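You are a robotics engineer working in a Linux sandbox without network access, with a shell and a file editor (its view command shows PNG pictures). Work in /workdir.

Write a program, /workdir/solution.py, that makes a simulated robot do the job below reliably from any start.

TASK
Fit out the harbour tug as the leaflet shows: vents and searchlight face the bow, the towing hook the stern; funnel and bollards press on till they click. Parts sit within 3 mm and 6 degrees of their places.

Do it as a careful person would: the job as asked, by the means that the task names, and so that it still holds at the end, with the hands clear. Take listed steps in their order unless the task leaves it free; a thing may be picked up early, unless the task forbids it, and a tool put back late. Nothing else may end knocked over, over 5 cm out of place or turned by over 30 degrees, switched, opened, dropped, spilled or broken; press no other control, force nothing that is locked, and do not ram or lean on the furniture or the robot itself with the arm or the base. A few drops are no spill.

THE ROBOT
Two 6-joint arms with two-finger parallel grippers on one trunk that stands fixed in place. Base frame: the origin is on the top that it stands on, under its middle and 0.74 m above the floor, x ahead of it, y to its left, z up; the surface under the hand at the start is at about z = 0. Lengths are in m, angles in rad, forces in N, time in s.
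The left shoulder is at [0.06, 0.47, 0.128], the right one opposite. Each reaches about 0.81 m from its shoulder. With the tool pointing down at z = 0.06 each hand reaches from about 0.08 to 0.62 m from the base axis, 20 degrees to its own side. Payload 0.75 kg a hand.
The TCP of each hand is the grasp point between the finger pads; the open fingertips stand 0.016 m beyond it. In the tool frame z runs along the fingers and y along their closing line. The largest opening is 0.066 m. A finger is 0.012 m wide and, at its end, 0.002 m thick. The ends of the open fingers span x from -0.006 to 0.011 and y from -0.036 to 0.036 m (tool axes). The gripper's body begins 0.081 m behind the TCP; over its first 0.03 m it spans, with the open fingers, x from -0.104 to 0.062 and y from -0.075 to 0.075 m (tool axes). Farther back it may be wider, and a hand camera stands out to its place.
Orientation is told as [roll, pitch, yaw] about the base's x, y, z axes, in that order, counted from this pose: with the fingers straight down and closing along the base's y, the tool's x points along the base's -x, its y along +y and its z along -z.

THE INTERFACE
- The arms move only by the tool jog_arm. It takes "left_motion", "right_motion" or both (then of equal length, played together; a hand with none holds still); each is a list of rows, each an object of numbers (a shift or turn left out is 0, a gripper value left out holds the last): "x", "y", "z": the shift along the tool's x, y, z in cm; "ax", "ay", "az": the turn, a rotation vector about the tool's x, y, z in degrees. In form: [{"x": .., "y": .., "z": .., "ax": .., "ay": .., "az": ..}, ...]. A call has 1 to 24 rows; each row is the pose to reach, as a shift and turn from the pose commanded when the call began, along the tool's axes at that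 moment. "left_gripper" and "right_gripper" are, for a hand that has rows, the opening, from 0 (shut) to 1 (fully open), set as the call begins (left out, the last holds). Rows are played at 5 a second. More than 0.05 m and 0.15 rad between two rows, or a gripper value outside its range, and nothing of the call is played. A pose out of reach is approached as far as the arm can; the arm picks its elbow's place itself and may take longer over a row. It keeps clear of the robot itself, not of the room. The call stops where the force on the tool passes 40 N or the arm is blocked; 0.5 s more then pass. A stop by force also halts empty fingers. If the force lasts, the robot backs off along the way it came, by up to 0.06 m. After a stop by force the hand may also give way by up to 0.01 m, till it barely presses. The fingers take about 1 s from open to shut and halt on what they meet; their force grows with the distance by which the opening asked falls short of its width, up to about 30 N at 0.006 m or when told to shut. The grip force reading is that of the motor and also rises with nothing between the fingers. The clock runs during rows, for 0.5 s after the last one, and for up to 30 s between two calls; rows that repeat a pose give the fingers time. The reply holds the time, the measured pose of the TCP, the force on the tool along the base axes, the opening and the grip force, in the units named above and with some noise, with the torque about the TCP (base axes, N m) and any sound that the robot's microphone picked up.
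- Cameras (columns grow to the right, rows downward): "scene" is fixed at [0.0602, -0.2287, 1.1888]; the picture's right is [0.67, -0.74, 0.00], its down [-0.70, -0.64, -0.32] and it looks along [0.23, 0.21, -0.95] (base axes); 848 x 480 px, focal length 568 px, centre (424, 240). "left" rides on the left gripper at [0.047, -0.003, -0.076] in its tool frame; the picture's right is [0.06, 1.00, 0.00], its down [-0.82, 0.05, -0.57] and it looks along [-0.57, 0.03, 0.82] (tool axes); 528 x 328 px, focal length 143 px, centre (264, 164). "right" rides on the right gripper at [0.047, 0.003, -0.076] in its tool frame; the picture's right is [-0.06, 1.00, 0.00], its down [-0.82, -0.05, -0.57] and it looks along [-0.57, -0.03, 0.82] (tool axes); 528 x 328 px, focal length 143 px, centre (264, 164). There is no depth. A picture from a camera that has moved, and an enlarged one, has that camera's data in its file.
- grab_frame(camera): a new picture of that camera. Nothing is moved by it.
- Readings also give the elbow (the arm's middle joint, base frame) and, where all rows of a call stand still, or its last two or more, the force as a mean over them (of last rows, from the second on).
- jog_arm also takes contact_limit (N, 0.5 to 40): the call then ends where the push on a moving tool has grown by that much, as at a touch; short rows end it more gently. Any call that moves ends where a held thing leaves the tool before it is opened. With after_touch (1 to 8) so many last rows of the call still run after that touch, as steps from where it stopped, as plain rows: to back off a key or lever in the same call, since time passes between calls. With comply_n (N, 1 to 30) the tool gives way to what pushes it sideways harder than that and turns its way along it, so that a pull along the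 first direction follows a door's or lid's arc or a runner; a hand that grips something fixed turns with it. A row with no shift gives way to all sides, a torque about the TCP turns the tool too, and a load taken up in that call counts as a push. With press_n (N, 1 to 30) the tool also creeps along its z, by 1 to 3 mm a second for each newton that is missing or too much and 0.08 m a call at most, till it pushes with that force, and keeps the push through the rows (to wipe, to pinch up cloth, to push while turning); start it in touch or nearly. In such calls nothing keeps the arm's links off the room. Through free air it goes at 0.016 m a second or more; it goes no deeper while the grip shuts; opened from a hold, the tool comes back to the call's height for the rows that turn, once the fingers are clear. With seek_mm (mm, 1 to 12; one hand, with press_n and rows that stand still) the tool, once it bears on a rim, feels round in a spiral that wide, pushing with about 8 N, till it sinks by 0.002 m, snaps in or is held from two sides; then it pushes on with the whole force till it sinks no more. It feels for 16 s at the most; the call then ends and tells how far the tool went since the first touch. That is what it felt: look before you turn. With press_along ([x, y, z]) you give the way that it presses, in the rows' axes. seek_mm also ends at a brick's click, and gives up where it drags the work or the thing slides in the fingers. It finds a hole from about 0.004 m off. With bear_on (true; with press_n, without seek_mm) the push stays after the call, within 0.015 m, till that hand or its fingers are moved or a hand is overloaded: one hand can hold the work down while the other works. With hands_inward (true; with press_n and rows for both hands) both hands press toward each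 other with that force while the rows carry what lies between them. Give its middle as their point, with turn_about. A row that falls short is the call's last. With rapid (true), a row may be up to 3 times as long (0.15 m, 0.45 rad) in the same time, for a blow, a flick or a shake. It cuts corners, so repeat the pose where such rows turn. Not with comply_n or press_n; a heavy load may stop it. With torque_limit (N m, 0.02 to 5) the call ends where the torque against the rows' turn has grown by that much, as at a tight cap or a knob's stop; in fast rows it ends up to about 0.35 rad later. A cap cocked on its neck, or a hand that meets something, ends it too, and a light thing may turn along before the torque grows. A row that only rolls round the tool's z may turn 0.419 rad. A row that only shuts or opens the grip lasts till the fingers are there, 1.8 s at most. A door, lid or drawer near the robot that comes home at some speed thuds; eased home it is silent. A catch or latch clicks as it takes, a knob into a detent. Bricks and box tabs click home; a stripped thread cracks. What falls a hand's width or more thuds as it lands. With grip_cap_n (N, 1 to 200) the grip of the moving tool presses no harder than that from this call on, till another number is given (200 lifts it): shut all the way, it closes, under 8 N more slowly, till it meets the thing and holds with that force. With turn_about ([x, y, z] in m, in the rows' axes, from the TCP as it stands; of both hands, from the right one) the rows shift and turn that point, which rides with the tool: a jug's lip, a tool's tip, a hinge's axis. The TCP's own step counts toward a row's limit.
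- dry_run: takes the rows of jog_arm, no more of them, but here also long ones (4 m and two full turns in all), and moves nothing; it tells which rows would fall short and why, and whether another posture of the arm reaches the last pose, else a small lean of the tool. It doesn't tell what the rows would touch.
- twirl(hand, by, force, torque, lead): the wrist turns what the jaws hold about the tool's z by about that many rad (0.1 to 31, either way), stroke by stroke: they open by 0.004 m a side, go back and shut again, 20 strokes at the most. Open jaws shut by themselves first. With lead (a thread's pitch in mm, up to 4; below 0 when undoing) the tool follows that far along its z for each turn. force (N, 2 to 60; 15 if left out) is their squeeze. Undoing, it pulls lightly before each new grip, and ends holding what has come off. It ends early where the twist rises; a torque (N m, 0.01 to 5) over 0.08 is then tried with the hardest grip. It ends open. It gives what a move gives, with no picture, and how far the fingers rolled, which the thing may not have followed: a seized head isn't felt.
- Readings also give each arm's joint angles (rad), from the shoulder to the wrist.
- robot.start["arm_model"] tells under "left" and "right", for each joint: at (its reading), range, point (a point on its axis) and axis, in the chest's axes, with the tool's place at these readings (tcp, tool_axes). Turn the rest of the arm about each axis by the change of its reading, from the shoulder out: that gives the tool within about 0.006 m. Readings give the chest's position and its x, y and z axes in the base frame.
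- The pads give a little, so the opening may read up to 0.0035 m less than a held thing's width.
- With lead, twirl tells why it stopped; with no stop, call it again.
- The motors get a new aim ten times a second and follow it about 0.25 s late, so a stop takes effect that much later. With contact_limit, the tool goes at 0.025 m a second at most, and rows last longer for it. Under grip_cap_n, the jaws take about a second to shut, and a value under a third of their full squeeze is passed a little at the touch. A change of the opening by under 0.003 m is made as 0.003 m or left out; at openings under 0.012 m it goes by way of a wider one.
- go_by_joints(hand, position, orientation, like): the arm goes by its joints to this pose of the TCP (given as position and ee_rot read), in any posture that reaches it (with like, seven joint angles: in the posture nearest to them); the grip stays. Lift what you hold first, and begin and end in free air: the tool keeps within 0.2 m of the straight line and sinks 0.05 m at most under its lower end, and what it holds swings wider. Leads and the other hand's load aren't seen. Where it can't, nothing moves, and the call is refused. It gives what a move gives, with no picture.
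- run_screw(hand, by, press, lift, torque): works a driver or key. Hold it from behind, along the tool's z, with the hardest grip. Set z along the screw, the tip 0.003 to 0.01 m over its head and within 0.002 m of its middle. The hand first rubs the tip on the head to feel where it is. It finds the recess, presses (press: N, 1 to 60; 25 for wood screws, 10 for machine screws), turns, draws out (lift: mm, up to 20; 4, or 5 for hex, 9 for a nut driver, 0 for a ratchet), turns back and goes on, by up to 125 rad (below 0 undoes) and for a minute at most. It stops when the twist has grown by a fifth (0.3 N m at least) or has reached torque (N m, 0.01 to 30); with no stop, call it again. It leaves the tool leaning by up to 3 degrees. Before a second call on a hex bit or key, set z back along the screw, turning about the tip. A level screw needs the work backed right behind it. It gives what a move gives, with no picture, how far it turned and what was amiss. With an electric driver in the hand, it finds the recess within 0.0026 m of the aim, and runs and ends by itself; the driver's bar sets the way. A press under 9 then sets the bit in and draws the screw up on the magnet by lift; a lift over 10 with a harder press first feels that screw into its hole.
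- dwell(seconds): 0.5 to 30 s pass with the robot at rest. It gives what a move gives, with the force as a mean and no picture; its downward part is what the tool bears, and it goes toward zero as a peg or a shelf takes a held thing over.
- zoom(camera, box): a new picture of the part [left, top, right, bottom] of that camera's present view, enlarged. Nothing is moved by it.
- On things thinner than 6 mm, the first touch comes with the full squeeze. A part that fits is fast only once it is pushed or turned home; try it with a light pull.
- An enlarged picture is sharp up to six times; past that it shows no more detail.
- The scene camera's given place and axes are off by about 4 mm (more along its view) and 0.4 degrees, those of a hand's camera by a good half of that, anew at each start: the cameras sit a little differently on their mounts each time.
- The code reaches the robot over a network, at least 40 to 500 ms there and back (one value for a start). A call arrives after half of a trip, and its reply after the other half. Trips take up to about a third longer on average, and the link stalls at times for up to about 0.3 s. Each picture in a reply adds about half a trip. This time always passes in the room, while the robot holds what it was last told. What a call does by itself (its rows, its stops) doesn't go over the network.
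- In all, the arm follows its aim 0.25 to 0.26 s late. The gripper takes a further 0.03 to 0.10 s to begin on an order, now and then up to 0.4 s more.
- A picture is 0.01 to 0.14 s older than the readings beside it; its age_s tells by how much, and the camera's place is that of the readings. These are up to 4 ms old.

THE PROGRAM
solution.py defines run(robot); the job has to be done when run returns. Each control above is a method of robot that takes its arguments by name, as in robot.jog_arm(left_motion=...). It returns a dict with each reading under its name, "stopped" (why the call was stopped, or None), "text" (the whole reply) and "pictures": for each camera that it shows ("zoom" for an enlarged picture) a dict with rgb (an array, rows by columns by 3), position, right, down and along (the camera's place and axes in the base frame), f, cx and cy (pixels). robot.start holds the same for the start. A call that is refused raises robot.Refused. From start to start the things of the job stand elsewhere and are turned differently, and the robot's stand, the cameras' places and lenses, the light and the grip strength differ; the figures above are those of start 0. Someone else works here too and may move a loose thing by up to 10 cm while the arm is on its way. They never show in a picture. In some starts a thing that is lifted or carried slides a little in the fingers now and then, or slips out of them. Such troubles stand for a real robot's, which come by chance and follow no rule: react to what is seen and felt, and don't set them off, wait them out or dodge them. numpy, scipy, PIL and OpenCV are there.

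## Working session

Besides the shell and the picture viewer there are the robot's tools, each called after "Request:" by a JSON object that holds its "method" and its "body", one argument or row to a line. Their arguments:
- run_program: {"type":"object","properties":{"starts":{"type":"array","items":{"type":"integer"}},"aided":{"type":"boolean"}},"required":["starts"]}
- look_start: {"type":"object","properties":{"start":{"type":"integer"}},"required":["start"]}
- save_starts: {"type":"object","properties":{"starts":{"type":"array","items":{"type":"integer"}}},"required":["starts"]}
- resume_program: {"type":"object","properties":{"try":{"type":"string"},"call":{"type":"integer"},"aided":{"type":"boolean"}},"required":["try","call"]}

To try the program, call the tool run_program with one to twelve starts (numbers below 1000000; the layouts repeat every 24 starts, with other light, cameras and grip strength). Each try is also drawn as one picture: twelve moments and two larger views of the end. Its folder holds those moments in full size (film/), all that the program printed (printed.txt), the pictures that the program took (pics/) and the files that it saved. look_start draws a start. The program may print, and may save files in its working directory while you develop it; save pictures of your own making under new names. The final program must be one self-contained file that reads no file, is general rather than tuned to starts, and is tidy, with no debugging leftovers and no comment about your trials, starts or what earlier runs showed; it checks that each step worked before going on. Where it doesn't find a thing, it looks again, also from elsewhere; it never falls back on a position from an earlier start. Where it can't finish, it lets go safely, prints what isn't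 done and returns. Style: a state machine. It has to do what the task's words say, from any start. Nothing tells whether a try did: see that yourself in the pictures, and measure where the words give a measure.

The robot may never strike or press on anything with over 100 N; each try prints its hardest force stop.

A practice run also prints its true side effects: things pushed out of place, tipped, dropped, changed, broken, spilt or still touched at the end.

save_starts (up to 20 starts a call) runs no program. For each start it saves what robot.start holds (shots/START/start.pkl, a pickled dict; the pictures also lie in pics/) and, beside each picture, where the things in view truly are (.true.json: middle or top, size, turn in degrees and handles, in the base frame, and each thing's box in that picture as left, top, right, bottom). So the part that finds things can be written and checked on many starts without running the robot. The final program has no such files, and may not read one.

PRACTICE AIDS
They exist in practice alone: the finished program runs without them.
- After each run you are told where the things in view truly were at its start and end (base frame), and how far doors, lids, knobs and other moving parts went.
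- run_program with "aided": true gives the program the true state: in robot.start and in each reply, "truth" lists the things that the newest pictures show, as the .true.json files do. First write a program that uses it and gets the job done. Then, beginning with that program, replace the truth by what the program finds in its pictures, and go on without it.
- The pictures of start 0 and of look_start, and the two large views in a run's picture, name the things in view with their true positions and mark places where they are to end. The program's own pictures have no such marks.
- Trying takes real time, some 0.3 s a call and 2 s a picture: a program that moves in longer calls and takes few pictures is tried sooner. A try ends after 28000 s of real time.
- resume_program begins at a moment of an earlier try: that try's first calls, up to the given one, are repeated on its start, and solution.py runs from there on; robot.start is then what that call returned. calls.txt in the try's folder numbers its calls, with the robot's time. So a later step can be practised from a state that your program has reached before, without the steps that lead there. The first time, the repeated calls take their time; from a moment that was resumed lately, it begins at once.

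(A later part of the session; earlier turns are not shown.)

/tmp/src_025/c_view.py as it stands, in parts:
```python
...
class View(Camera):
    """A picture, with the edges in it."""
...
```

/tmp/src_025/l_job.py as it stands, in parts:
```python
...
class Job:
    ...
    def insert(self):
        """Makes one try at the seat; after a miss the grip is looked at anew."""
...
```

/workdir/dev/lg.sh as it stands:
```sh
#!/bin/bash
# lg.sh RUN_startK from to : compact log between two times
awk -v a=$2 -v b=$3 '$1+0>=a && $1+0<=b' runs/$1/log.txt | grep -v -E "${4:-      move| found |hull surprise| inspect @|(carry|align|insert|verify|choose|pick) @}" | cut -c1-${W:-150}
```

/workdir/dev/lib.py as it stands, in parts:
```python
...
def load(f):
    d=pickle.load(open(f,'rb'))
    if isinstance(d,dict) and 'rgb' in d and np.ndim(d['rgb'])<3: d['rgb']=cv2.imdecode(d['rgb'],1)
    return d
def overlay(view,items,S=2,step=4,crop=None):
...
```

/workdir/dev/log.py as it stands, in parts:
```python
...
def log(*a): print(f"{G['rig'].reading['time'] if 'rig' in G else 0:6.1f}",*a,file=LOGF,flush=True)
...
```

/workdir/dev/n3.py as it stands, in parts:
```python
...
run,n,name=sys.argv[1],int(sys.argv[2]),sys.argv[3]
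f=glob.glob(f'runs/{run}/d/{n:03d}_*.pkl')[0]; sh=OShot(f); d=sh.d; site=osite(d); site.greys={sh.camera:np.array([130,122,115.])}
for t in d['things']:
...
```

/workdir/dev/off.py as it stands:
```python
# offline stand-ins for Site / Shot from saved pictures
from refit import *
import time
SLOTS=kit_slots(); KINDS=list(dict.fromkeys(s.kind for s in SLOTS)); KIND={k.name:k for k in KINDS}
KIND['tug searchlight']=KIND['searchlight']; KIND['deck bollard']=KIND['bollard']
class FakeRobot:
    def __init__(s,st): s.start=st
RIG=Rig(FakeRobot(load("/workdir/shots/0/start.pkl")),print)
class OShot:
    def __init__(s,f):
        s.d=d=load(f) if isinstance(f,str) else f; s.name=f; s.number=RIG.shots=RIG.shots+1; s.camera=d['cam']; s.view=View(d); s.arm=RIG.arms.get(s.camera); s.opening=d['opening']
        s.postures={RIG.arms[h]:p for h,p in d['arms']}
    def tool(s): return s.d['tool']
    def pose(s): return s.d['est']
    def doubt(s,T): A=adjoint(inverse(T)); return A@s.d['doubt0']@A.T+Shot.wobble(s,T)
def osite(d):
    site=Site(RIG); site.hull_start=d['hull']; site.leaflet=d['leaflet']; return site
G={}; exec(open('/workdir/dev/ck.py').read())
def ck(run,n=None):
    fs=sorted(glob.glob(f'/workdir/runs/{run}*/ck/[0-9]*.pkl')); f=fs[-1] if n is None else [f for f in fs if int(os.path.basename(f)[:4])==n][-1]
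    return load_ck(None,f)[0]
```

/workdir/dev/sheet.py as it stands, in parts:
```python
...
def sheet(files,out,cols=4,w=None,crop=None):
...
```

```bash
cd /workdir && python3 - <<'EOF'
import glob,re
# for each bollard/funnel: where the snap was heard, with heights
for f in sorted(glob.glob('runs/025_*/log.txt')):
    L=open(f).read().split('\n'); out=[]
    state=''
    for i,l in enumerate(L):
        m=re.match(r'\s*[\d.]+ (\w+) @',l)
        if m: state=m.group(1)
        if 'TRY bollard True' in l or 'TRY funnel True' in l:
            out.append('| '+l.split()[2][0]+' rise '+l.split('rise')[1].split()[0])
        if state=='press' and ' bear 4.0' in l: out.append('L'+l.split('left')[1].strip())
        if 'HEAR' in l:
            nxt=[x for x in L[i:i+4] if 'push' in x]
            out.append('SNAP-'+state[:3]+(re.search(r'push (\d+) .*, ([-\d.]+)\]',nxt[0]).expand(r'(\1,\2)') if nxt else ''))
    print(f[14:16],' '.join(out))
EOF
```

```text
24 | b rise 1.1 L0.8 SNAP-pre(9,20.0) | b rise 0.4 L0.7 SNAP-pre(13,25.1) | b rise 1.3 L0.9 SNAP-pre(13,22.7) | b rise 1.5 L1.3 SNAP-pre(13,23.5) SNAP-ins(5,9.5) | f rise -0.5
25 | b rise 1.0 L1.0 SNAP-pre(17,31.4) | b rise 1.3 SNAP-pre(4,17.1) L0.0 | b rise 0.9 SNAP-pre(4,13.9) L0.0 | b rise 0.4 L0.7 SNAP-pre(9,18.8) | f rise 0.7 SNAP-pre(4,12.8) L0.3
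26 SNAP-ins(5,13.8) | b rise 0.5 SNAP-ins(5,11.4) | b rise -0.7 | b rise 0.7 SNAP-pre(4,17.7) L0.1 | b rise 0.6 L1.1 SNAP-pre(9,16.3) | f rise 1.1 L1.4 SNAP-pre(13,29.7)
27 | b rise 0.3 L0.9 SNAP-pre(13,28.0) | b rise 1.0 L0.8 SNAP-pre(17,30.5) | b rise 0.3 L0.6 SNAP-pre(9,18.8) | b rise 1.5 SNAP-pre(4,10.7) L-0.1 | f rise 1.0 L1.5 SNAP-pre(9,18.7)
28 | b rise 0.0 L1.5 SNAP-pre(9,16.6) | b rise 1.0 L0.5 SNAP-pre(13,25.5) | b rise 1.6 L1.0 SNAP-pre(13,21.4) | b rise 0.5 L1.1 SNAP-pre(17,32.7) | f rise 0.6 L2.3 SNAP-pre(13,18.8)
29 L0.9 | b rise 0.6 L1.4 SNAP-pre(9,17.7) | b rise 0.7 SNAP-pre(4,14.3) L-0.2 | b rise 0.7 L1.4 SNAP-pre(9,19.3) | b rise 0.6 L0.7 SNAP-pre(9,20.6) | f rise 0.6 L1.3 SNAP-pre(13,26.9)
30 | b rise 0.8 L0.8 L0.9 SNAP-pre(13,24.0) | b rise 0.9 SNAP-pre(4,18.1) L0.8 | b rise 0.6 L1.2 SNAP-pre(9,20.0) | b rise 1.0 L1.2 SNAP-pre(13,26.7) | f rise 1.4 L1.9 SNAP-pre(13,26.7)
31 | b rise 1.0 L1.3 SNAP-pre(17,30.3) | b rise 0.5 L0.9 SNAP-pre(17,30.3) | b rise 1.0 L0.2 SNAP-pre(9,15.6) | b rise 0.5 SNAP-pre(4,13.6) L-0.4 | f rise 0.7 L1.2 SNAP-pre(13,20.9)
32 | b rise 1.2 L0.5 SNAP-pre(13,25.1) | b rise 1.2 L0.7 SNAP-pre(9,15.9) | b rise 0.2 L1.6 SNAP-pre(9,14.3) | b rise 0.1 L0.3 L0.1 L0.3 L-0.2 L0.2 SNAP-ins(5,11.9) | f rise -0.3
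33 | b rise 0.7 L1.5 SNAP-pre(9,17.1) | b rise 0.8 L1.0 SNAP-pre(9,19.2) | b rise 0.3 L1.5 SNAP-pre(13,21.4) | b rise 0.6 L0.6 SNAP-pre(13,20.6) | f rise 0.2 L1.9 SNAP-pre(17,36.3)
34 | b rise 0.6 SNAP-pre(4,17.7) L0.7 | b rise 0.6 L0.7 SNAP-pre(13,25.6) | b rise 1.1 SNAP-pre(4,15.7) L-0.3 | b rise 0.9 L1.3 SNAP-pre(13,25.1) | f rise 1.2 L1.6 SNAP-pre(13,20.5)
35 | b rise 1.1 L1.0 SNAP-pre(9,19.5) | b rise 0.8 L0.1 SNAP-pre(13,25.7) | b rise 2.5 L1.3 SNAP-pre(9,17.8) | b rise 2.5 L0.5 SNAP-pre(13,24.3) | f rise 0.0 L1.0 SNAP-pre(13,17.9)
```

```bash
cd /workdir && W=150 dev/lg.sh 025_start29 280 345 'hull surprise|ground|confirm|move \[.*\]  $'; echo; W=150 dev/lg.sh 025_start35 268 300 'hull surprise|ground|confirm|move \[.*\]  $'; cat dev/show.py
```

```text
 281.8       move [-0.7 -0.1 -0.3  0.2  0.   0.2] push 1 [1.5, 1.6, 6.9]
 281.8    bear 1.0 left -0.3 at [-0.7  0.  -1.3  0.2  0.   0.2]
 282.5       move [-0.1 -0.3  0.1 -0.1  0.   0. ] push 0 [-1.9, -1.3, -2.8]
 285.3 choose @249
 285.3 plan_move @249
 285.3 approach @249 radio receiver right w22 [0d o14 c0.0 sk0|0d o14 c0.0] seat [ 410. -400.   11.]
 288.4 pick @251
 295.9    grasp True radio receiver w 20.7 of 22.0
 296.9 carry @257
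 300.8 align @258
 300.8    #98 grip sup0.79 n229 tint0.68 sh1.00 s92 [-1.5  0.  -1.8  0.4  1.3 -0. ] w 20.7
 300.8 insert @260
 303.2       move [-0.8 -0.6 -3.7 -0.4  0.2  0.2] push 2 [1.3, 2.0, 8.0]
 303.2    bear 2.5 left -3.7 at [-0.9 -0.8 -2.5 -0.4  0.2  0.2]
 304.6       move [-0.  -0.1 -2.1 -0.1  0.   0. ] push 9 [0.7, -0.2, -0.1]
 304.6    bear 9.0 left -2.1 at [-0.9 -0.9 -2.2 -0.5  0.2  0.2]
 304.6    #100 grip sup0.84 n200 tint0.60 sh1.00 s81 [ 0.9  0.2 -1.2 -0.6 -3.   0. ] w 20.7
 304.6    TRY radio receiver True 1 [-0.6 -0.8 -0.9 -3.5 -0.4  0.1] rise -0.0 lean 2
 305.6       move [ 0.1 -0.   0.   0.  -0.   0. ] push 2 [1.0, 2.5, 0.3]
 308.4 verify @267
 308.4    #102 seated True radio receiver sup0.91 n236 tint0.89 sh1.00 s137 [-0.3  0.2 -0.4 -0.4  0.1  0. ]
 308.4 choose @269
 308.4 review @269
 310.9 verify @270
 310.9 EVENT    #104 seated False drive motor sup0.82 n398 tint0.35 sh1.00 s138 [-2.3 -0.2  0.4  0.2 10.6 -0.3]
 310.9 verify @272
 320.5 EVENT    #106 seated False drive motor sup0.73 n420 tint0.43 sh1.00 s120 [-1.9  1.2  1.3  0.3  8.5  0.1]
 320.5 verify @277
 323.4 EVENT    #108 seated False drive motor sup0.72 n400 tint0.55 sh1.00 s128 [  1.7   0.5   1.3  -0.6 -10.2  -0.2]
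 323.4 mend @280
 323.4 EVENT mend drive motor
 323.4 press @280
 332.5       move [ 0.4 -0.2  0.9 -0.2 -0.1  0.1] push 4 [-1.0, -0.4, 12.9]
 332.5    bear 4.0 left 0.9
 334.3       move [ 0.1  0.   0.5 -0.  -0.  -0. ] push 9 [-5.9, 9.8, 12.0]
 334.3    bear 9 left 0.5
 336.3       move [ 0.1 -0.   0.5 -0.1 -0.  -0.1] push 13 [0.6, -2.3, 21.4]
 336.3    bear 13 left 0.5
 336.3 EVENT    click False drive motor F 21
 340.5 verify @291
 340.5    #111 seated True drive motor sup0.82 n520 tint0.48 sh1.00 s152 [ 0.2  0.6  1.1  0.2 -0.5  0.1]
 340.5 choose @293
 340.5 review @293

 271.0 align @185
 271.0    #91 grip sup0.79 n228 tint0.47 sh1.00 s74 [-1.2 -0.  -0.7  0.6 -0.7  0. ] w 20.9
 271.0 insert @187
 274.3       move [-0.1 -0.1 -2.2 -0.1  0.2 -0. ] push 2 [4.3, 5.2, 11.2]
 274.3    bear 2.5 left -2.2 at [-0.1 -0.1 -1.  -0.1  0.2 -0. ]
 275.7       move [-0.4 -0.  -1.   0.   0.1  0.1] push 7 [-3.3, -2.2, -1.9]
 275.7    bear 7.0 left -1.0 at [-0.6 -0.1 -1.  -0.1  0.3  0.1]
 275.7    #93 grip sup0.81 n231 tint0.67 sh1.00 s93 [ 0.3  0.1 -0.8 -0.4 -0.2  0.2] w 20.9
 275.7    TRY radio receiver True 1 [-0.4  0.  -0.2 -0.4 -0.  -0.1] rise -0.1 lean 8
 277.1       move [ 0.   0.1  0.  -0.1 -0.1 -0. ] push 2 [1.8, 1.0, 1.9]
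 280.2 verify @194
 280.2    #95 seated True radio receiver sup0.87 n226 tint0.92 sh1.00 s125 [-0.5  0.2  0.1  0.9 -0.2  0.1]
 280.2 choose @196
 280.2 review @196
 283.1 verify @197
 283.1 EVENT    #97 seated False drive motor sup0.75 n421 tint0.45 sh1.00 s135 [-2.3  0.3  1.4  0.8 10.2 -0.3]
 283.1 verify @199
 293.7 EVENT    #99 seated False drive motor sup0.75 n413 tint0.42 sh1.00 s125 [-1.8  0.2  0.8 -0.2  6.9  0.1]
 293.7 verify @204
 298.0    #101 seated True drive motor sup0.70 n410 tint0.51 sh1.00 s133 [ 0.4  0.3  0.4 -0.1 -0.6 -0.2]
 298.0 choose @207
 298.0 review @207
 298.0 verify @207
 298.0    #103 seated True ballast weight sup0.73 n192 tint0.26 sh0.98 s49 [-0.3  0.4  0.1 -0.8 -0.8 -0.5]
 298.0 choose @209
 298.0 review @209
# show.py run n n n ... [-o]: pictures with overlay of believed things
from off import *
run=sys.argv[1]; ims=[]; W=int(os.environ.get('W',528))
for n in sys.argv[2:]:
    f=glob.glob(f'runs/{run}*/d/{int(n):03d}_*.pkl')[0]; d=load(f); v=View(d,d['est'])
    items=[(KIND[t[0]].model,t[1] if t[4] is None else d['tool']@t[4]) for t in d['things'] if t[5] and (t[4] is None or d['tool'] is not None)] if os.environ.get('O') else []
    im=overlay(v,items,1,6) if items else v.rgb[...,::-1].copy()
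    cv2.putText(im,os.path.basename(f)[:-4],(3,14),0,.5,(0,255,255),1); ims.append(im)
sheet(ims,'t1.png',min(len(ims),int(os.environ.get('C',3))),W)
```

```bash
cd /workdir && python3 - <<'EOF'
import sys; sys.path.insert(0,'dev')
from off import *
ims=[]
for run,ns in (('025_start29',(104,106,108,111)),('025_start35',(97,99))):
    for n in ns:
        f=glob.glob(f'runs/{run}/d/{n:03d}_*.pkl')[0]; d=load(f); v=View(d,d['est'])
        im=overlay(v,[(KIND['drive motor'].model,d['seat'])],1,8); cv2.putText(im,run[-2:]+' '+str(n),(3,14),0,.5,(0,255,255),1); ims.append(im)
sheet(ims,'t1.png',3,500)
EOF
grep -n "def drive_motor" -A14 src/d_things.py
```

```text
90:def drive_motor(length=35, width=22, plate=7, diameter=21, drum=30, axle=17.3, band=6, saddle=27.5, saddle_width=15.5):
91-    ends = [(-drum / 2, diameter - 2), (1 - drum / 2, diameter), (drum / 2 - 1, diameter), (drum / 2, diameter - 2)]
92-    return Model([block(length, width, 0, plate, "black", 0.6), block(saddle, saddle_width, plate, 10, "black", crease=0),
93-                  turned(ends, "steel", place=along_x(axle), crease=0.3),
94-                  turned([(-band / 2, diameter + 0.3), (band / 2, diameter + 0.3)], "red", place=along_x(axle))])
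95-
96-
97-def engine_casing(length=92, width=58, height=36, rounding=1.2, funnel=20, vent=-24, vent_side=18, port=25, pitch=23):
98-    return Model([block(length, width, 0, height, "ochre", rounding), pin(14, height, 10, funnel)]
99-                 + [stud(6, 6, height, 8, vent, side * vent_side) for side in (1, -1)],
100-                 portholes(width, np.arange(-1.5, 2) * pitch, port, 7.2))
101-
102-
103-def deckhouse(length=92, width=58, height=42, rounding=1.3, tenon=16, tenon_length=24, tenon_width=28, buoy=-28,
104-              outside=18.7, inside=9.7, port=29.7, pitch=30.6):
```

View /workdir/t1.png

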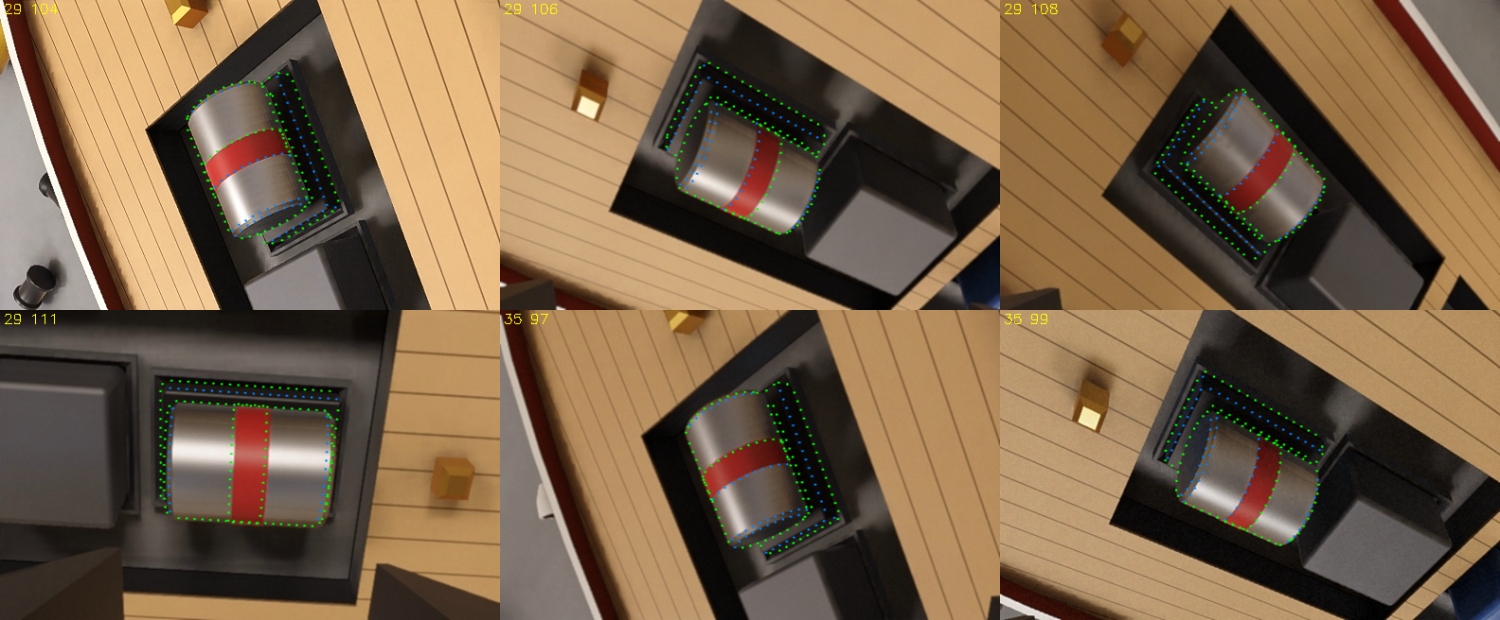

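```bash
cd /workdir && W=150 dev/lg.sh 025_start34 895 1010 'hull surprise|ground|confirm|move \[.*\]  $|(inspect|search_deck) @' | head -60; O=1 C=4 W=400 python3 dev/show.py 025_start34 202 203 204 205 206 208 210 212
```

```text
 895.6    TRY towing post False 1 [-0.5 -0.5 12.9 -0.  -0.3 -0.1] rise 12.9 lean 30
 895.6    #197 grip sup0.74 n101 tint0.61 sh1.00 s34 [ 0.1  0.  -0.3 -0.1  0.3 -0.1] w 12.9
 895.6 insert @554
 898.7       move [-0.5 -0.7  5.2 -0.3 -0.3 -0.2] push 2 [2.1, -9.1, 22.2]
 898.7    bear 2.5 left 5.2 at [ 0.2 -0.4  7.6 -0.3 -0.3 -0.2]
 900.0    TRY towing post False 2 [ 0.3 -0.3 11.7 -0.4 -0.2 -0.1] rise 11.8 lean 30
 900.0    #198 grip sup0.76 n100 tint0.63 sh1.00 s36 [ 0.1  0.  -0.2 -0.1  0.1 -0.1] w 12.9
 900.0 insert @558
 905.3       move [-0.4 -0.8  5.5 -0.4 -0.5 -0.1] push 2 [3.9, -10.7, 21.2]
 905.3    bear 2.5 left 5.5 at [-0.1  0.   7.8 -0.4 -0.5 -0.1]
 906.5    TRY towing post False 3 [-0.1  0.3 12.4 -0.5 -0.5 -0. ] rise 12.6 lean 30
 906.5    #199 grip sup0.75 n100 tint0.58 sh1.00 s34 [ 0.   0.  -0.1  0.  -0.   0. ] w 12.9
 906.5 insert @564
 909.6       move [-0.1 -1.5  5.8 -0.4 -0.2 -0.1] push 2 [2.8, -9.1, 20.7]
 909.6    bear 2.5 left 5.8 at [ 0.5 -0.7  8.1 -0.4 -0.2 -0.1]
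 910.8    TRY towing post False 4 [ 0.6 -0.8 11.7 -0.4 -0.2 -0.1] rise 11.8 lean 30
 910.8    #200 grip sup0.74 n100 tint0.61 sh1.00 s34 [ 0.  -0.  -0.2 -0.   0.1 -0. ] w 12.9
 910.8 insert @568
 914.1       move [ 0.6 -0.3  5.6 -0.4 -0.2  0. ] push 2 [-3.3, 4.5, 17.6]
 914.1    bear 2.5 left 5.6 at [ 1.   0.8  8.  -0.4 -0.2  0. ]
 915.3    TRY towing post False 5 [ 1.3  0.3 12.1 -0.4 -0.2  0. ] rise 12.1 lean 30
 915.3    #201 grip sup0.74 n102 tint0.63 sh1.00 s36 [-0.  0. -0.  0. -0. -0.] w 12.9
 915.3 insert @572
 918.5       move [ 0.4 -0.3  5.8 -0.3 -0.3  0. ] push 2 [-0.7, 0.2, 17.5]
 918.5    bear 2.5 left 5.8 at [-0.5  0.5  8.2 -0.3 -0.3  0. ]
 919.7    TRY towing post False 6 [-0.4  0.2 11.4 -0.4 -0.2  0.1] rise 11.4 lean 30
 919.7    #202 grip sup0.73 n101 tint0.57 sh1.00 s33 [ 0. -0. -0. -0. -0.  0.] w 12.9
 922.4 carry @578
 923.5 align @579
 923.5    #203 grip sup0.76 n100 tint0.64 sh1.00 s37 [ 0.   0.   0.   0.2 -0.1 -0.1] w 12.9
 923.5 insert @581
 927.1       move [-0.8  0.1  5.3  0.1 -0.5 -0.4] push 2 [1.5, -8.3, 21.8]
 927.1    bear 2.5 left 5.3 at [-2.2 -0.2  7.7  0.1 -0.5 -0.4]
 928.4    TRY towing post False 7 [-2.3  0.1 11.7 -0.  -0.6 -0.2] rise 11.8 lean 30
 928.4    #205 grip sup0.76 n100 tint0.63 sh1.00 s36 [ 0.   0.   0.   0.  -0.  -0.1] w 12.9
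 928.4 insert @585
 934.0       move [ 1.2  2.8 -1.7  0.4  0.   0.3] push 2 [0.2, 1.5, 6.8]
 934.0    bear 2.5 left -1.7 at [0.6 4.8 0.8 0.4 0.  0.3]
 935.2       move [ 0.3  0.4 -0.3 -0.2 -0.  -0.2] push 7 [4.1, -8.5, 18.4]
 935.2    bear 7.0 left -0.3 at [ 1.   5.1 -0.2  0.3  0.   0.1]
 935.2    #206 grip sup0.68 n86 tint0.59 sh1.00 s26 [-0.  -0.  -0.1 -0.2  0.2  0.1] w 12.9
 935.2    TRY towing post True 8 [ 1.   5.1 -0.2  0.5 -0.1 -0.1] rise -0.0 lean 30
 936.8       move [ 0.1  0.  -0.  -0.   0.1  0. ] push 2 [2.2, -4.6, 3.9]
 940.5 verify @594
 940.5 EVENT    #208 seated False towing post sup0.40 n184 tint0.18 sh1.00 s-2 [-0.5 -2.  11.8  0.5 -7.7 -1.6]
 940.5 feel @596
 940.5 EVENT feel towing post
 946.1 verify @598
 947.8 EVENT    #210 seated False towing post sup0.29 n199 tint0.19 sh1.00 s-17 [-1.1 -0.5  0.5  2.6  7.4  3.7]
 947.8 verify @601
 952.5 EVENT    #212 seated False towing post sup0.19 n201 tint0.21 sh1.00 s-27 [ 0.7 -0.  -0.1  0.1 -0.2  0.1]
 952.5 mend @604
 952.5 EVENT mend towing post
 952.5 look_about @604
 952.5 EVENT look_about towing post
 958.9    #217 found towing post [272. 135.  92.] up1.0 sh1.00 True
 966.5 survey @613
 976.0    #223 found cowl vent [106. 181.  21.] up1.0 sh1.00 False
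 989.1    #227 found cowl vent [106. 182.  22.] up1.0 sh1.00 True
 989.1 choose @623
```

View /workdir/t1.png

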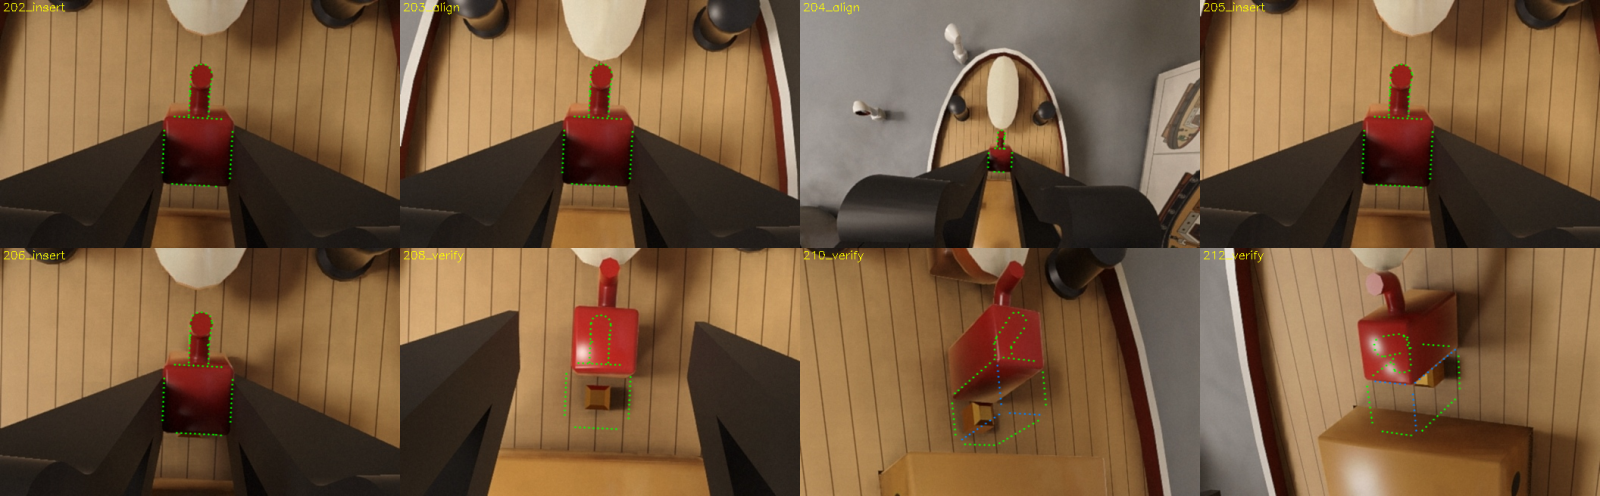

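```bash
cd /workdir && W=150 dev/lg.sh 025_start34 868 896 'hull surprise|confirm|(inspect|search_deck) @' | head -40; cat src/c_view.py
```

```text
 869.8       move [ 0.4  0.  -0.4  0.  -0.   0. ]  
 869.8 verify @535
 869.8    ground [ 0.2 -0.  -0.2  0.  -0.   0. ]
 869.8    #192 seated True lifeboat sup0.93 n299 tint0.92 sh1.00 s264 [-0.2  0.4  0.3 -0.3 -0.   0.5]
 869.8 choose @537
 869.8 plan_move @537
 869.8 approach @537 towing post left w14 [15d o6 c2.1 sk0|15d o14 c1.0] seat [378. 131.  16.]
 876.0 pick @539
 877.7       move [ 0.3  1.  -0.   0.2 -0.1  0. ]  
 879.1       move [-0.2 -0.1  1.5 -0.1 -0.2  0.2]  
 880.6       move [ 1.3 -0.7  0.9 -0.   0.1  0. ]  
 884.3    grasp True towing post w 12.9 of 14.0
 885.8       move [ 0.8  1.  -0.5 -0.   0.1 -0.1]  
 885.8 carry @545
 888.7 align @546
 888.7    #194 grip sup0.76 n96 tint0.56 sh1.00 s33 [ -2.    0.1   0.8  -0.2 -15.7  -0.2] w 12.9
 888.7 carry @547
 890.6 align @548
 890.6    #195 grip sup0.74 n101 tint0.64 sh1.00 s35 [-0.  -0.1 -0.2  0.   0.3  0.3] w 12.9
 890.6    ground [-0.1 -0.1 -0.1 -0.   0.   0. ]
 890.6 insert @550
 893.2       move [-0.3  0.1  0.8 -0.1  0.2 -0.1]  
 894.4       move [-0.6 -0.4  4.9  0.  -0.4 -0.2] push 2 [4.4, -10.6, 19.7]
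 894.4    bear 2.5 left 4.9 at [-0.3 -0.4  7.3  0.  -0.4 -0.2]
 895.6       move [-0.1 -0.   0.8 -0.1  0.1  0.1]  
 895.6    TRY towing post False 1 [-0.5 -0.5 12.9 -0.  -0.3 -0.1] rise 12.9 lean 30
 895.6    #197 grip sup0.74 n101 tint0.61 sh1.00 s34 [ 0.1  0.  -0.3 -0.1  0.3 -0.1] w 12.9
 895.6 insert @554

# ---------------------------------------------------------------- pictures and fitting


class Camera:
    """The geometry of a picture: the camera's pose, and what blocks its sight, in some frame."""

    def __init__(self, picture, pose=None, blockers=()):
        self.f, self.centre = picture["f"], np.array([picture["cx"], picture["cy"]]) - 0.5
        self.shape = np.array(np.shape(picture["rgb"])[1::-1])
        self.told = camera_pose(picture)
        self.put(self.told if pose is None else pose, blockers)

    def put(self, pose, blockers=()):
        self.pose, self.blockers = pose, Cover(list(blockers))
        return self

    def pixels(self, points):
        """Pixel places of points in the camera's own frame."""
        return self.f * points[..., :2] / np.maximum(points[..., 2:], 1e-3) + self.centre

    def project(self, points):
        return self.pixels(apply(inverse(self.pose), points))

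    def rays(self, pixels):
        flat = (np.asarray(pixels, float) - self.centre) / self.f
        return np.concatenate([flat, np.ones_like(flat[..., :1])], -1) @ self.pose[:3, :3].T

    def on_level(self, pixels, z):
        rays = self.rays(pixels)
        return self.pose[:3, 3] + rays * (z - self.pose[2, 3]) / np.minimum(rays[..., 2:], -1e-3)

    def frames(self, points, border=4):
        """Which of the points lie within the picture."""
        local = apply(inverse(self.pose), points)
        at = self.pixels(local)
        return (local[:, 2] > 0.02) & (at > border).all(1) & (at < self.shape - 1 - border).all(1)

    def sees(self, points, margin=1.0 * MM, border=4):
        seen = self.frames(points, border)
        seen[seen] = ~self.blockers.hides(points[seen], self.pose[:3, 3], margin)
        return seen

    def outline(self, model, T, step, blocked=True):
        """The model's edge points that this view shows, with their places and normals in the picture."""
        local = inverse(self.pose) @ T
        found = model.outline(inverse(local)[:3, 3], step / self.f)
        keep = self.sees(apply(T, found[0])) if blocked else slice(None)
        points, way, weight, index, share = (part[keep] for part in found)
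        at = self.pixels(apply(local, points))
        along = unit(self.pixels(apply(local, points + 0.1 * MM * way)) - at)
        return Trace(points, at, along[:, ::-1] * [1, -1], weight, model.edges[index, 15:], local, index, share)


class View(Camera):
    """A picture, with the edges in it."""

    def __init__(self, picture, pose=None, blockers=()):
        super().__init__(picture, pose, blockers)
        self.rgb, self.fields = np.asarray(picture["rgb"]), {}
        self.image = cv2.GaussianBlur(self.rgb.astype(np.float32), (0, 0), 0.8)
        self.slope = [cv2.Sobel(self.image, cv2.CV_32F, dx, 1 - dx, scale=1 / 8) for dx in (1, 0)]
        self.level = cv2.GaussianBlur(self.image @ np.full(3, 1 / 3, np.float32), (0, 0), 2.5) + 25

    def crossings(self, trace, reach):
        """Offsets and strengths of the picture's edges along the normals of a trace."""
        steps = np.arange(-reach - 1, reach + 2, dtype=np.float32)
        grid = (trace.at[:, None] + steps[:, None] * trace.normal[:, None]).astype(np.float32)
        gx, gy, level = (cv2.remap(layer, grid, None, cv2.INTER_LINEAR, borderMode=cv2.BORDER_REPLICATE)
                         for layer in (*self.slope, self.level))
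        nx, ny = (trace.normal[:, k, None, None].astype(np.float32) for k in (0, 1))
        rise = gx * nx + gy * ny
        toned = np.maximum((rise * trace.tone[:, None]).sum(2), 0)
        across = np.where(trace.tone.any(1)[:, None], toned, np.sqrt((rise ** 2).mean(2)))
        along = np.sqrt(((gx * ny - gy * nx) ** 2).mean(2))
        a, b, c = across[:, :-2], across[:, 1:-1], across[:, 2:]
        offset = steps[1:-1] + np.clip(0.5 * (a - c) / np.minimum(a - 2 * b + c, -1e-6), -0.5, 0.5)
        contrast = np.maximum(b - 1.5 * along[:, 1:-1] - 0.3, 0) / level[:, 1:-1]
        strength = (b >= a) * (b > c) * contrast ** 2 / (contrast ** 2 + 0.02 ** 2)
        best = np.argsort(-strength, 1)[:, :5]
        return np.take_along_axis(offset, best, 1), np.take_along_axis(strength, best, 1)

    def edge_field(self, blur):
        """For eight directions, how well (in per cent) an edge of that direction is met within about blur pixels."""
        if not self.fields:
            gx, gy = self.slope
            thirds = np.full(3, 1 / 3, np.float32)
            c, s = (gx * gx - gy * gy) @ thirds, (2 * gx * gy) @ thirds
            size = np.sqrt(np.hypot(c, s))
            contrast = np.maximum(size - 0.8 * cv2.blur(size, (11, 11)) - 0.3, 0) / self.level
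            strength = 100 * contrast ** 2 / (contrast ** 2 + 0.02 ** 2) / np.maximum(size ** 2, 1e-6)
            turns = np.arange(8, dtype=np.float32) * np.float32(np.pi / 4)
            self.fields[0] = [np.uint8(np.maximum(2 * (c * np.cos(a) + s * np.sin(a)) - size ** 2, 0) * strength + 0.5)
                              for a in turns]
        if blur not in self.fields:
            disc = cv2.getStructuringElement(cv2.MORPH_ELLIPSE, (2 * (blur // 2) + 1,) * 2)
            self.fields[blur] = np.int8([cv2.GaussianBlur(cv2.dilate(layer, disc), (0, 0), 0.3 + blur / 3)
                                         for layer in self.fields[0]])
        return self.fields[blur]

    def look_up(self, layers, which, points):
        """Values of picture layers at points (x, y, z) of the camera's frame; 0 outside the picture."""
        x, y, z = points
        scale = np.float32(self.f) / np.maximum(z, 1e-3)
        column, row = ((flat * scale + np.float32(middle + 0.5)).astype(np.int32) for flat, middle in zip((x, y), self.centre))
        width, height = map(int, self.shape)
        inside = (column >= 0) & (column < width) & (row >= 0) & (row < height)
        return layers.take(np.int32(which) * (width * height) + row * width + column, mode="clip") * inside

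    def edge_scores(self, trace, moves, blur):
        """The support for a trace after each of the moves, which are given in the camera's frame."""
        points = np.float32(np.c_[apply(trace.local, trace.points), np.ones(len(trace.at))].T)
        moved = np.float32(moves[:, :3].swapaxes(0, 1)) @ points
        return self.look_up(self.edge_field(blur), trace.directions(), moved) @ trace.shares() / 100

    def jacobian(self, trace):
        """How the edge points move along their normals with a twist of the thing."""
        P = apply(trace.local, trace.points)
        pull = np.c_[trace.normal, -(trace.normal * P[:, :2]).sum(1) / P[:, 2]] * (self.f / P[:, 2:])
        pull = pull @ trace.local[:3, :3]
        return np.c_[pull, np.cross(trace.points, pull)]


class Trace:
    """Edge points of a model as one view shows them."""

    def __init__(self, points, at, normal, weight, tone, local, index, share):
        self.points, self.at, self.normal, self.weight, self.tone = points, at, normal, weight, tone
        self.local, self.index, self.share = local, index, share

    def shares(self):
        return np.float32(self.weight / self.weight.sum())

    def directions(self):
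        return np.rint(np.arctan2(self.normal[:, 1], self.normal[:, 0]) / (np.pi / 8)).astype(int) % 8


class Fit:
    """A fitted pose with its covariance and the share of the outline that the picture bears out."""

    def __init__(self, pose, cov, support=0.0, count=0, info=None):
        self.pose, self.cov, self.support, self.count, self.info = pose, cov, support, count, info
        self.score = support


def camera_pose(picture):
    axes = np.array([picture["right"], picture["down"], picture["along"]]).T
    u, _, v = np.linalg.svd(axes)
    return frame(picture["position"], u @ v)


def refine(model, views, start, cov, reaches=(8, 4, 3), step=4.0, prior=None):
    """Draws a model's edges onto those of the pictures; cov is the doubt about the prior pose."""
    T, prior = start, start if prior is None else prior
    stiffness = np.linalg.inv(cov)
    fit = Fit(T, cov)
    for reach in reaches:
        traces = [(view, view.outline(model, T, step)) for view in views]
        traces = [(view, trace) for view, trace in traces if len(trace.at) > 3]
        if not traces:
            return Fit(T, cov)
        found = [view.crossings(trace, max(reach, 3)) for view, trace in traces]
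        offset, strength = (np.concatenate(part) for part in zip(*found))
        J = np.concatenate([view.jacobian(trace) for view, trace in traces])
        weight = np.concatenate([trace.weight for _, trace in traces])
        away, twist = to_twist(inverse(prior) @ T), np.zeros(6)
        for width in np.geomspace(reach / 2, max(reach / 5, 0.7), 6):
            likely = strength * np.exp(-0.5 * ((offset - (J @ twist)[:, None]) / width) ** 2)
            total = likely.sum(1)
            aim = (likely * offset).sum(1) / np.maximum(total, 1e-9)
            trust = weight * total / (total + 0.2) * min(1, step / 12) / width ** 2
            info = (J.T * trust) @ J
            twist = np.linalg.solve(info + stiffness, (J.T * trust) @ aim - stiffness @ away)
        T = T @ from_twist(twist)
        near = (strength * np.exp(-0.5 * ((offset - (J @ twist)[:, None]) / 1.2) ** 2)).max(1)
        fit = Fit(T, np.linalg.inv(info + stiffness), weight @ near / weight.sum(), len(weight), info)
    return fit


def guesses(model, view, T, cov, budget=6000, keep=3):
    """The poses, within the doubt about T, at which the model's edges meet most of the picture's."""
    trace = view.outline(model, T, 4.0)
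    if len(trace.at) > 160:
        trace = view.outline(model, T, len(trace.at) / 35)
    if len(trace.at) < 8:
        return [], 0.0
    root = np.linalg.cholesky(cov)
    pull = view.jacobian(trace) @ root
    power, ways = np.linalg.eigh(pull.T @ pull / len(pull))
    sways, ways = np.sqrt(np.maximum(power[:1:-1], 1e-9)), root @ ways[:, :1:-1]
    step = 2.0
    while np.prod(2 * (3 * sways // step) + 1) > 2 * budget:
        step *= 1.2
    grid = np.stack(np.meshgrid(*[np.arange(-(3 * s // step), 3 * s // step + 1) * step / s for s in sways]), -1)
    grid = grid.reshape(-1, len(sways))
    grid = grid[np.linalg.norm(grid, axis=1) < 3.3]
    twists = grid @ ways.T
    moves = frames(twists[:, :3], Rotation.from_rotvec(twists[:, 3:]).as_matrix())
    scores = view.edge_scores(trace, trace.local @ moves @ inverse(trace.local), 2 * int(0.8 * step + 0.5) + 1)
    scores = scores - 0.006 * (grid ** 2).sum(1)
    found = []
    while len(found) < keep and scores.max() > (0.8 * found[0][0] if found else -1):
        k = scores.argmax()
        found.append((scores[k], T @ moves[k]))
        scores[np.linalg.norm((grid - grid[k]) * sways, axis=1) < 2.5 * step] = -2
    return [(score, pose) for score, pose in found], step


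def locate(model, view, T, cov, step=4.0, budget=6000):
    """Fits a model near the pose T, searching as widely as the doubt about it asks."""
    found, coarse = guesses(model, view, T, cov, budget)
    reaches = [int(reach) for reach in np.geomspace(max(2.5 * coarse, 6), 3, 3 + (coarse > 3))]
    fits = [refine(model, [view], pose, cov, reaches, step, T) for _, pose in found]
    return max(fits, key=lambda fit: fit.support, default=Fit(T, cov))
```

```bash
cd /workdir && cat dev/gr.py; python3 dev/gr.py 025; grep -n "def towing_post" -A12 src/d_things.py; cat dev/tr.py
```

```text
# gr.py RUN : first grip fit after each grasp, by kind
import re,sys,glob,collections,numpy as np
R=collections.defaultdict(list)
for f in sorted(glob.glob(f'runs/{sys.argv[1]}*/log.txt')):
    k=None
    for l in open(f):
        if 'approach @' in l: a=re.search(r' (w\d+) \[(\d+)d.*sk(\d+)',l).groups()
        m=re.search(r'grasp True (.*) w ',l)
        if m: k=m[1]
        if ' grip sup' in l and k:
            v=[float(x) for x in re.findall(r'-?\d+\.\d*',l.split('[')[1].split(']')[0])]; R[k].append((v,f.split('/')[1][9:],l.split()[1],a,l.split()[3])); k=None
np.set_printoptions(precision=1,suppress=True)
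for k,r in R.items():
    V=np.array([x[0] for x in r]); print(k,len(r),'med',np.median(V,0),'mad',np.median(np.abs(V-np.median(V,0)),0))
    for x in r:
        if np.abs(x[0][:3]).max()>2 or np.abs(x[0][3:]).max()>4: print('     ',*x)
drive motor 14 med [-0.2  0.  -1.4  0.2 -0.1  0.1] mad [0.3 0.1 0.8 0.3 0.3 0.1]
      [-0.5, -0.1, -2.2, 0.5, -0.3, 0.7] 32 #91 ('w21', '0', '0') sup0.81
      [2.1, 0.1, -2.6, 1.0, 2.0, -1.9] 33 #151 ('w30', '37', '23') sup0.75
      [-0.4, 0.0, 2.2, 1.1, 3.0, -0.8] 33 #154 ('w30', '47', '0') sup0.91
      [-2.1, 0.1, -0.6, 0.3, -1.7, 0.1] 34 #77 ('w30', '15', '0') sup0.90
ballast weight 12 med [-0.3 -0.1 -1.  -0.1 -0.  -0.2] mad [0.5 0.1 0.4 0.4 1.2 0.2]
      [0.0, -0.7, -2.5, -0.5, 3.6, -0.4] 33 #160 ('w26', '15', '0') sup0.76
battery pack 13 med [-0.9 -0.1  0.   0.   0.5  0. ] mad [0.7 0.1 1.1 0.2 0.1 0.2]
      [-1.2, -0.1, 3.7, -0.2, 0.5, 0.0] 31 #76 ('w19', '0', '0') sup0.81
radio receiver 15 med [-0.5  0.  -0.8  0.4 -0.4  0.1] mad [0.4 0.1 0.6 0.2 0.5 0.1]
      [-2.2, 0.1, -0.9, -0.8, -0.7, -0.6] 25 #109 ('w28', '39', '11') sup0.72
engine casing 12 med [-0.5  0.1 -0.2 -0.1 -0.4  0. ] mad [0.5 0.1 0.1 0.2 0.2 0.1]
      [-0.1, 0.1, 3.3, -0.0, 0.2, -0.1] 25 #127 ('w58', '0', '0') sup0.66
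deckhouse 12 med [ 0.1 -0.1 -0.6  0.1 -0.1  0. ] mad [0.6 0.1 1.1 0.3 0.2 0.1]
      [1.0, -0.1, -2.1, 0.1, 0.5, 0.0] 24 #119 ('w58', '22', '0') sup0.84
      [0.4, -0.2, 0.5, -9.8, -0.3, -0.4] 26 #111 ('w58', '18', '11') sup0.84
      [-0.6, -0.1, -2.8, 0.4, -0.1, 0.0] 27 #101 ('w58', '7', '0') sup0.87
      [0.5, -0.0, -4.3, -3.3, 0.0, 0.0] 32 #137 ('w58', '11', '11') sup0.89
      [9.8, 0.1, -0.6, -0.2, -3.4, 0.2] 35 #115 ('w58', '0', '0') sup0.81
bollard 80 med [ 0.2  0.  -0.5  0.   0.1  0. ] mad [0.6 0.1 0.7 0.2 0.3 0.3]
      [2.6, 0.1, -0.9, 0.2, -12.7, 0.3] 24 #159 ('w12', '47', '22') sup0.88
      [1.7, 0.2, -3.4, 0.4, -0.3, 0.8] 25 #167 ('w12', '0', '0') sup0.70
      [-0.3, 0.2, -2.1, -0.2, -0.0, 0.4] 25 #179 ('w12', '0', '0') sup0.84
      [1.1, -0.0, -4.5, -0.2, -0.4, 0.1] 29 #158 ('w12', '0', '0') sup0.83
      [2.6, -0.0, 1.3, -0.7, -0.9, -0.8] 30 #148 ('w12', '38', '0') sup0.82
      [0.1, 0.2, -2.6, -0.0, 0.9, 0.6] 30 #182 ('w12', '0', '0') sup0.72
      [-1.0, -0.3, -2.5, 0.2, 3.0, -0.9] 31 #129 ('w12', '8', '0') sup0.85
      [-0.4, -0.1, -2.6, -0.1, -0.0, 0.1] 31 #143 ('w22', '0', '0') sup0.73
      [0.5, -0.0, -4.9, -0.1, -0.3, -0.7] 32 #169 ('w12', '0', '0') sup0.71
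      [0.3, -0.2, -2.3, 0.0, 0.4, -1.0] 32 #177 ('w12', '0', '0') sup0.82
      [-2.5, 0.1, 1.3, -0.1, 0.4, -0.1] 32 #196 ('w12', '52', '0') sup0.82
      [0.1, 0.0, -2.5, -0.0, 0.1, 0.2] 33 #210 ('w12', '0', '0') sup0.69
      [1.2, 0.0, 2.9, -0.5, 11.9, -0.4] 33 #234 ('w12', '40', '11') sup0.84
      [0.6, -0.1, -3.0, 0.2, 0.1, -0.6] 33 #247 ('w12', '7', '0') sup0.71
      [2.3, 0.2, -1.1, 0.5, -0.0, 0.8] 34 #128 ('w12', '38', '0') sup0.72
      [-2.2, 0.1, -1.3, 0.0, -0.2, -0.2] 34 #151 ('w12', '0', '0') sup0.83
      [1.1, -0.0, -2.9, -0.0, 0.1, -0.0] 34 #168 ('w12', '0', '0') sup0.82
anchor winch 13 med [-0.1  0.1 -0.7  0.2  1.1  0.1] mad [0.3 0.1 0.7 0.2 0.9 0.2]
      [-0.2, 0.0, -2.3, 0.4, -1.8, 0.3] 25 #191 ('w22', '0', '0') sup0.65
      [0.1, 0.2, 2.7, 1.0, -1.0, -0.5] 33 #259 ('w28', '0', '0') sup0.63
lifeboat 13 med [ 0.   0.  -0.9  0.   0.2  0. ] mad [0.4 0.1 0.7 0.1 0.3 0.1]
      [1.5, 0.1, -2.3, -0.1, -0.8, 0.2] 26 #161 ('w25', '0', '0') sup0.79
towing post 15 med [-0.2  0.   0.   0.   0.5  0. ] mad [0.4 0.  0.6 0.2 0.3 0.1]
      [-1.1, 0.0, -1.8, 0.0, 5.8, 0.1] 25 #203 ('w14', '26', '30') sup0.90
      [2.2, 0.2, 1.8, -0.6, 1.0, 0.2] 30 #207 ('w14', '26', '22') sup0.91
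      [-2.0, 0.1, 0.8, -0.2, -15.7, -0.2] 34 #194 ('w14', '15', '0') sup0.76
cowl vent 26 med [-0.2  0.  -0.8  0.1  0.  -0.1] mad [0.5 0.1 0.8 0.2 0.2 0.2]
      [0.9, 0.2, -2.1, 0.0, -0.0, -0.1] 25 #212 ('w9', '7', '0') sup0.79
      [-2.4, -0.1, 1.0, 0.4, -0.2, -0.1] 27 #189 ('w13', '15', '0') sup0.73
      [0.1, -0.1, -3.0, -1.2, 0.0, 0.1] 28 #191 ('w13', '13', '11') sup0.63
      [0.3, 0.0, -2.8, 0.4, 0.8, -0.3] 33 #186 ('w9', '8', '0') sup0.56
      [-0.4, 0.0, -3.1, 0.4, -0.1, -0.0] 33 #282 ('w13', '0', '0') sup0.68
funnel 16 med [ 0.5  0.1  0.2 -0.2  0.2  0.1] mad [0.5 0.1 0.8 0.2 1.  0.2]
      [0.3, 0.2, -2.1, 0.3, 4.5, -0.1] 25 #231 ('w32', '15', '20') sup0.81
      [1.9, -0.2, 3.4, -0.8, -5.8, 0.1] 27 #197 ('w32', '17', '20') sup0.88
      [-2.2, 0.1, 6.3, -1.0, -2.3, -0.6] 29 #255 ('w32', '27', '0') sup0.85
      [-0.1, 0.2, 2.3, -0.2, 0.4, -0.1] 34 #251 ('w32', '31', '0') sup0.84
wheelhouse 12 med [-0.4  0.  -0.9  0.2 -0.1 -0.1] mad [0.8 0.1 0.8 0.2 0.4 0.1]
      [-1.1, -0.0, -3.0, 0.5, -0.6, -0.1] 24 #214 ('w46', '7', '0') sup0.58
      [-2.3, 0.1, 6.4, 0.2, 1.2, -0.1] 26 #206 ('w46', '15', '0') sup0.77
      [-0.6, -0.0, -2.9, 0.4, -0.2, 0.0] 30 #243 ('w46', '0', '0') sup0.72
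wheelhouse roof 12 med [-0.6  0.1 -0.9 -0.1  0.  -0.2] mad [0.4 0.  0.5 0.1 0.2 0.1]
      [1.9, 0.1, -2.9, -0.3, 0.0, -0.2] 28 #223 ('w54', '0', '0') sup0.64
      [-0.3, 0.0, 4.4, 0.0, -0.2, 0.1] 29 #280 ('w50', '0', '0') sup0.73
searchlight 14 med [-0.5  0.  -1.1 -0.1  0.1  0.1] mad [0.7 0.1 0.7 0.2 0.8 0.2]
      [0.5, 0.2, -2.3, -1.4, 0.3, 0.5] 26 #232 ('w15', '23', '0') sup0.75
      [-0.8, -0.1, -2.4, -0.3, 1.0, 0.3] 30 #308 ('w15', '0', '0') sup0.71
      [0.5, 0.1, 2.6, -0.8, 1.0, 1.3] 35 #254 ('w16', '32', '23') sup0.87
mast 15 med [ 0.1  0.1 -0.9  0.  -0.2  0.3] mad [0.5 0.  0.5 0.1 0.2 0.7]
      [-1.1, 0.7, -1.2, 3.2, 0.4, -4.7] 24 #249 ('w6', '38', '0') sup0.51
      [0.7, 0.0, -2.3, 0.2, -0.1, -1.0] 26 #240 ('w7', '7', '0') sup0.69
      [0.4, 0.4, 0.2, -2.1, 4.5, 5.8] 31 #284 ('w6', '22', '0') sup0.55
146:def towing_post(side=14, height=28, rounding=2, arm=20, thick=4.2, elbow=-13.2, tip=-15.2, tip_height=28.7):
147-    rise = frame([elbow * MM, 0, arm * MM], rot_y(np.arctan2(tip - elbow, tip_height - arm)))
148-    return Model([block(side, side, 0, height, "red", rounding),
149-                  turned([(elbow - 1, thick), (-side / 2, thick)], "red", place=along_x(arm), sides=10, crease=0),
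150-                  turned([(0, thick), (np.hypot(tip - elbow, tip_height - arm), thick)], "red", place=rise, sides=10, crease=0)])
151-
152-
153-def lifeboat(length=56, width=25.3, chock=36, chock_width=18, keel=11, keel_length=45, keel_width=19, bilge=15.3,
154-             bilge_length=52.2, bilge_width=24.2, sheer=22, ridge=26, ridge_length=36, ridge_width=4, fullness=0.8):
155-    def lofted(*rings):
156-        a = np.arange(24) * np.pi / 12
157-        x, y = np.cos(a) / 2, np.sign(np.sin(a)) * np.abs(np.sin(a)) ** fullness / 2
158-        return [np.c_[x * long, y * wide, np.full(24, z)] for z, long, wide in rings]
# tr.py RUN kindregex : for each seat attempt: last bearer confirm, grip, and the offsets tried
import re,sys,glob
for f in sorted(glob.glob(f'runs/{sys.argv[1]}*/log.txt'),key=lambda f:int(re.search(r'start(\d+)',f)[1])):
    L=open(f).read().split('\n'); out=[]; cur=None
    for i,l in enumerate(L):
        if ' approach @' in l: cur=dict(a=l,conf=[],bears=[],n=0,hull=[]) 
        if cur is None: continue
        if 'confirm' in l and cur['n']==0 and 'grasped' in cur: cur['conf'].append(l.split('confirm ')[1])
        if 'hull surprise' in l and cur['n']==0 and 'grasped' in cur: cur['hull'].append(l.split('rest ')[1])
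        if 'grasp True' in l: cur['grasped']=1
        if 'bear 2.5' in l: cur['last']=[float(x) for x in re.findall(r'-?\d+\.\d*',l.split(' at ')[1])]
        if ' TRY ' in l:
            cur['n']+=1; cur['bears'].append(cur['last'])
            if 'True' in l or cur['n']==18:
                if re.search(sys.argv[2],l) and cur['n']>=int(sys.argv[3]):
                    print(f.split('/')[1][-7:],l.split()[0],l.split('TRY ')[1].split(' [')[0],'lean',l.split()[-1],'|',cur['conf'][-1] if cur['conf'] else cur['hull'][-1:],'| last',cur['last'][:3])
```

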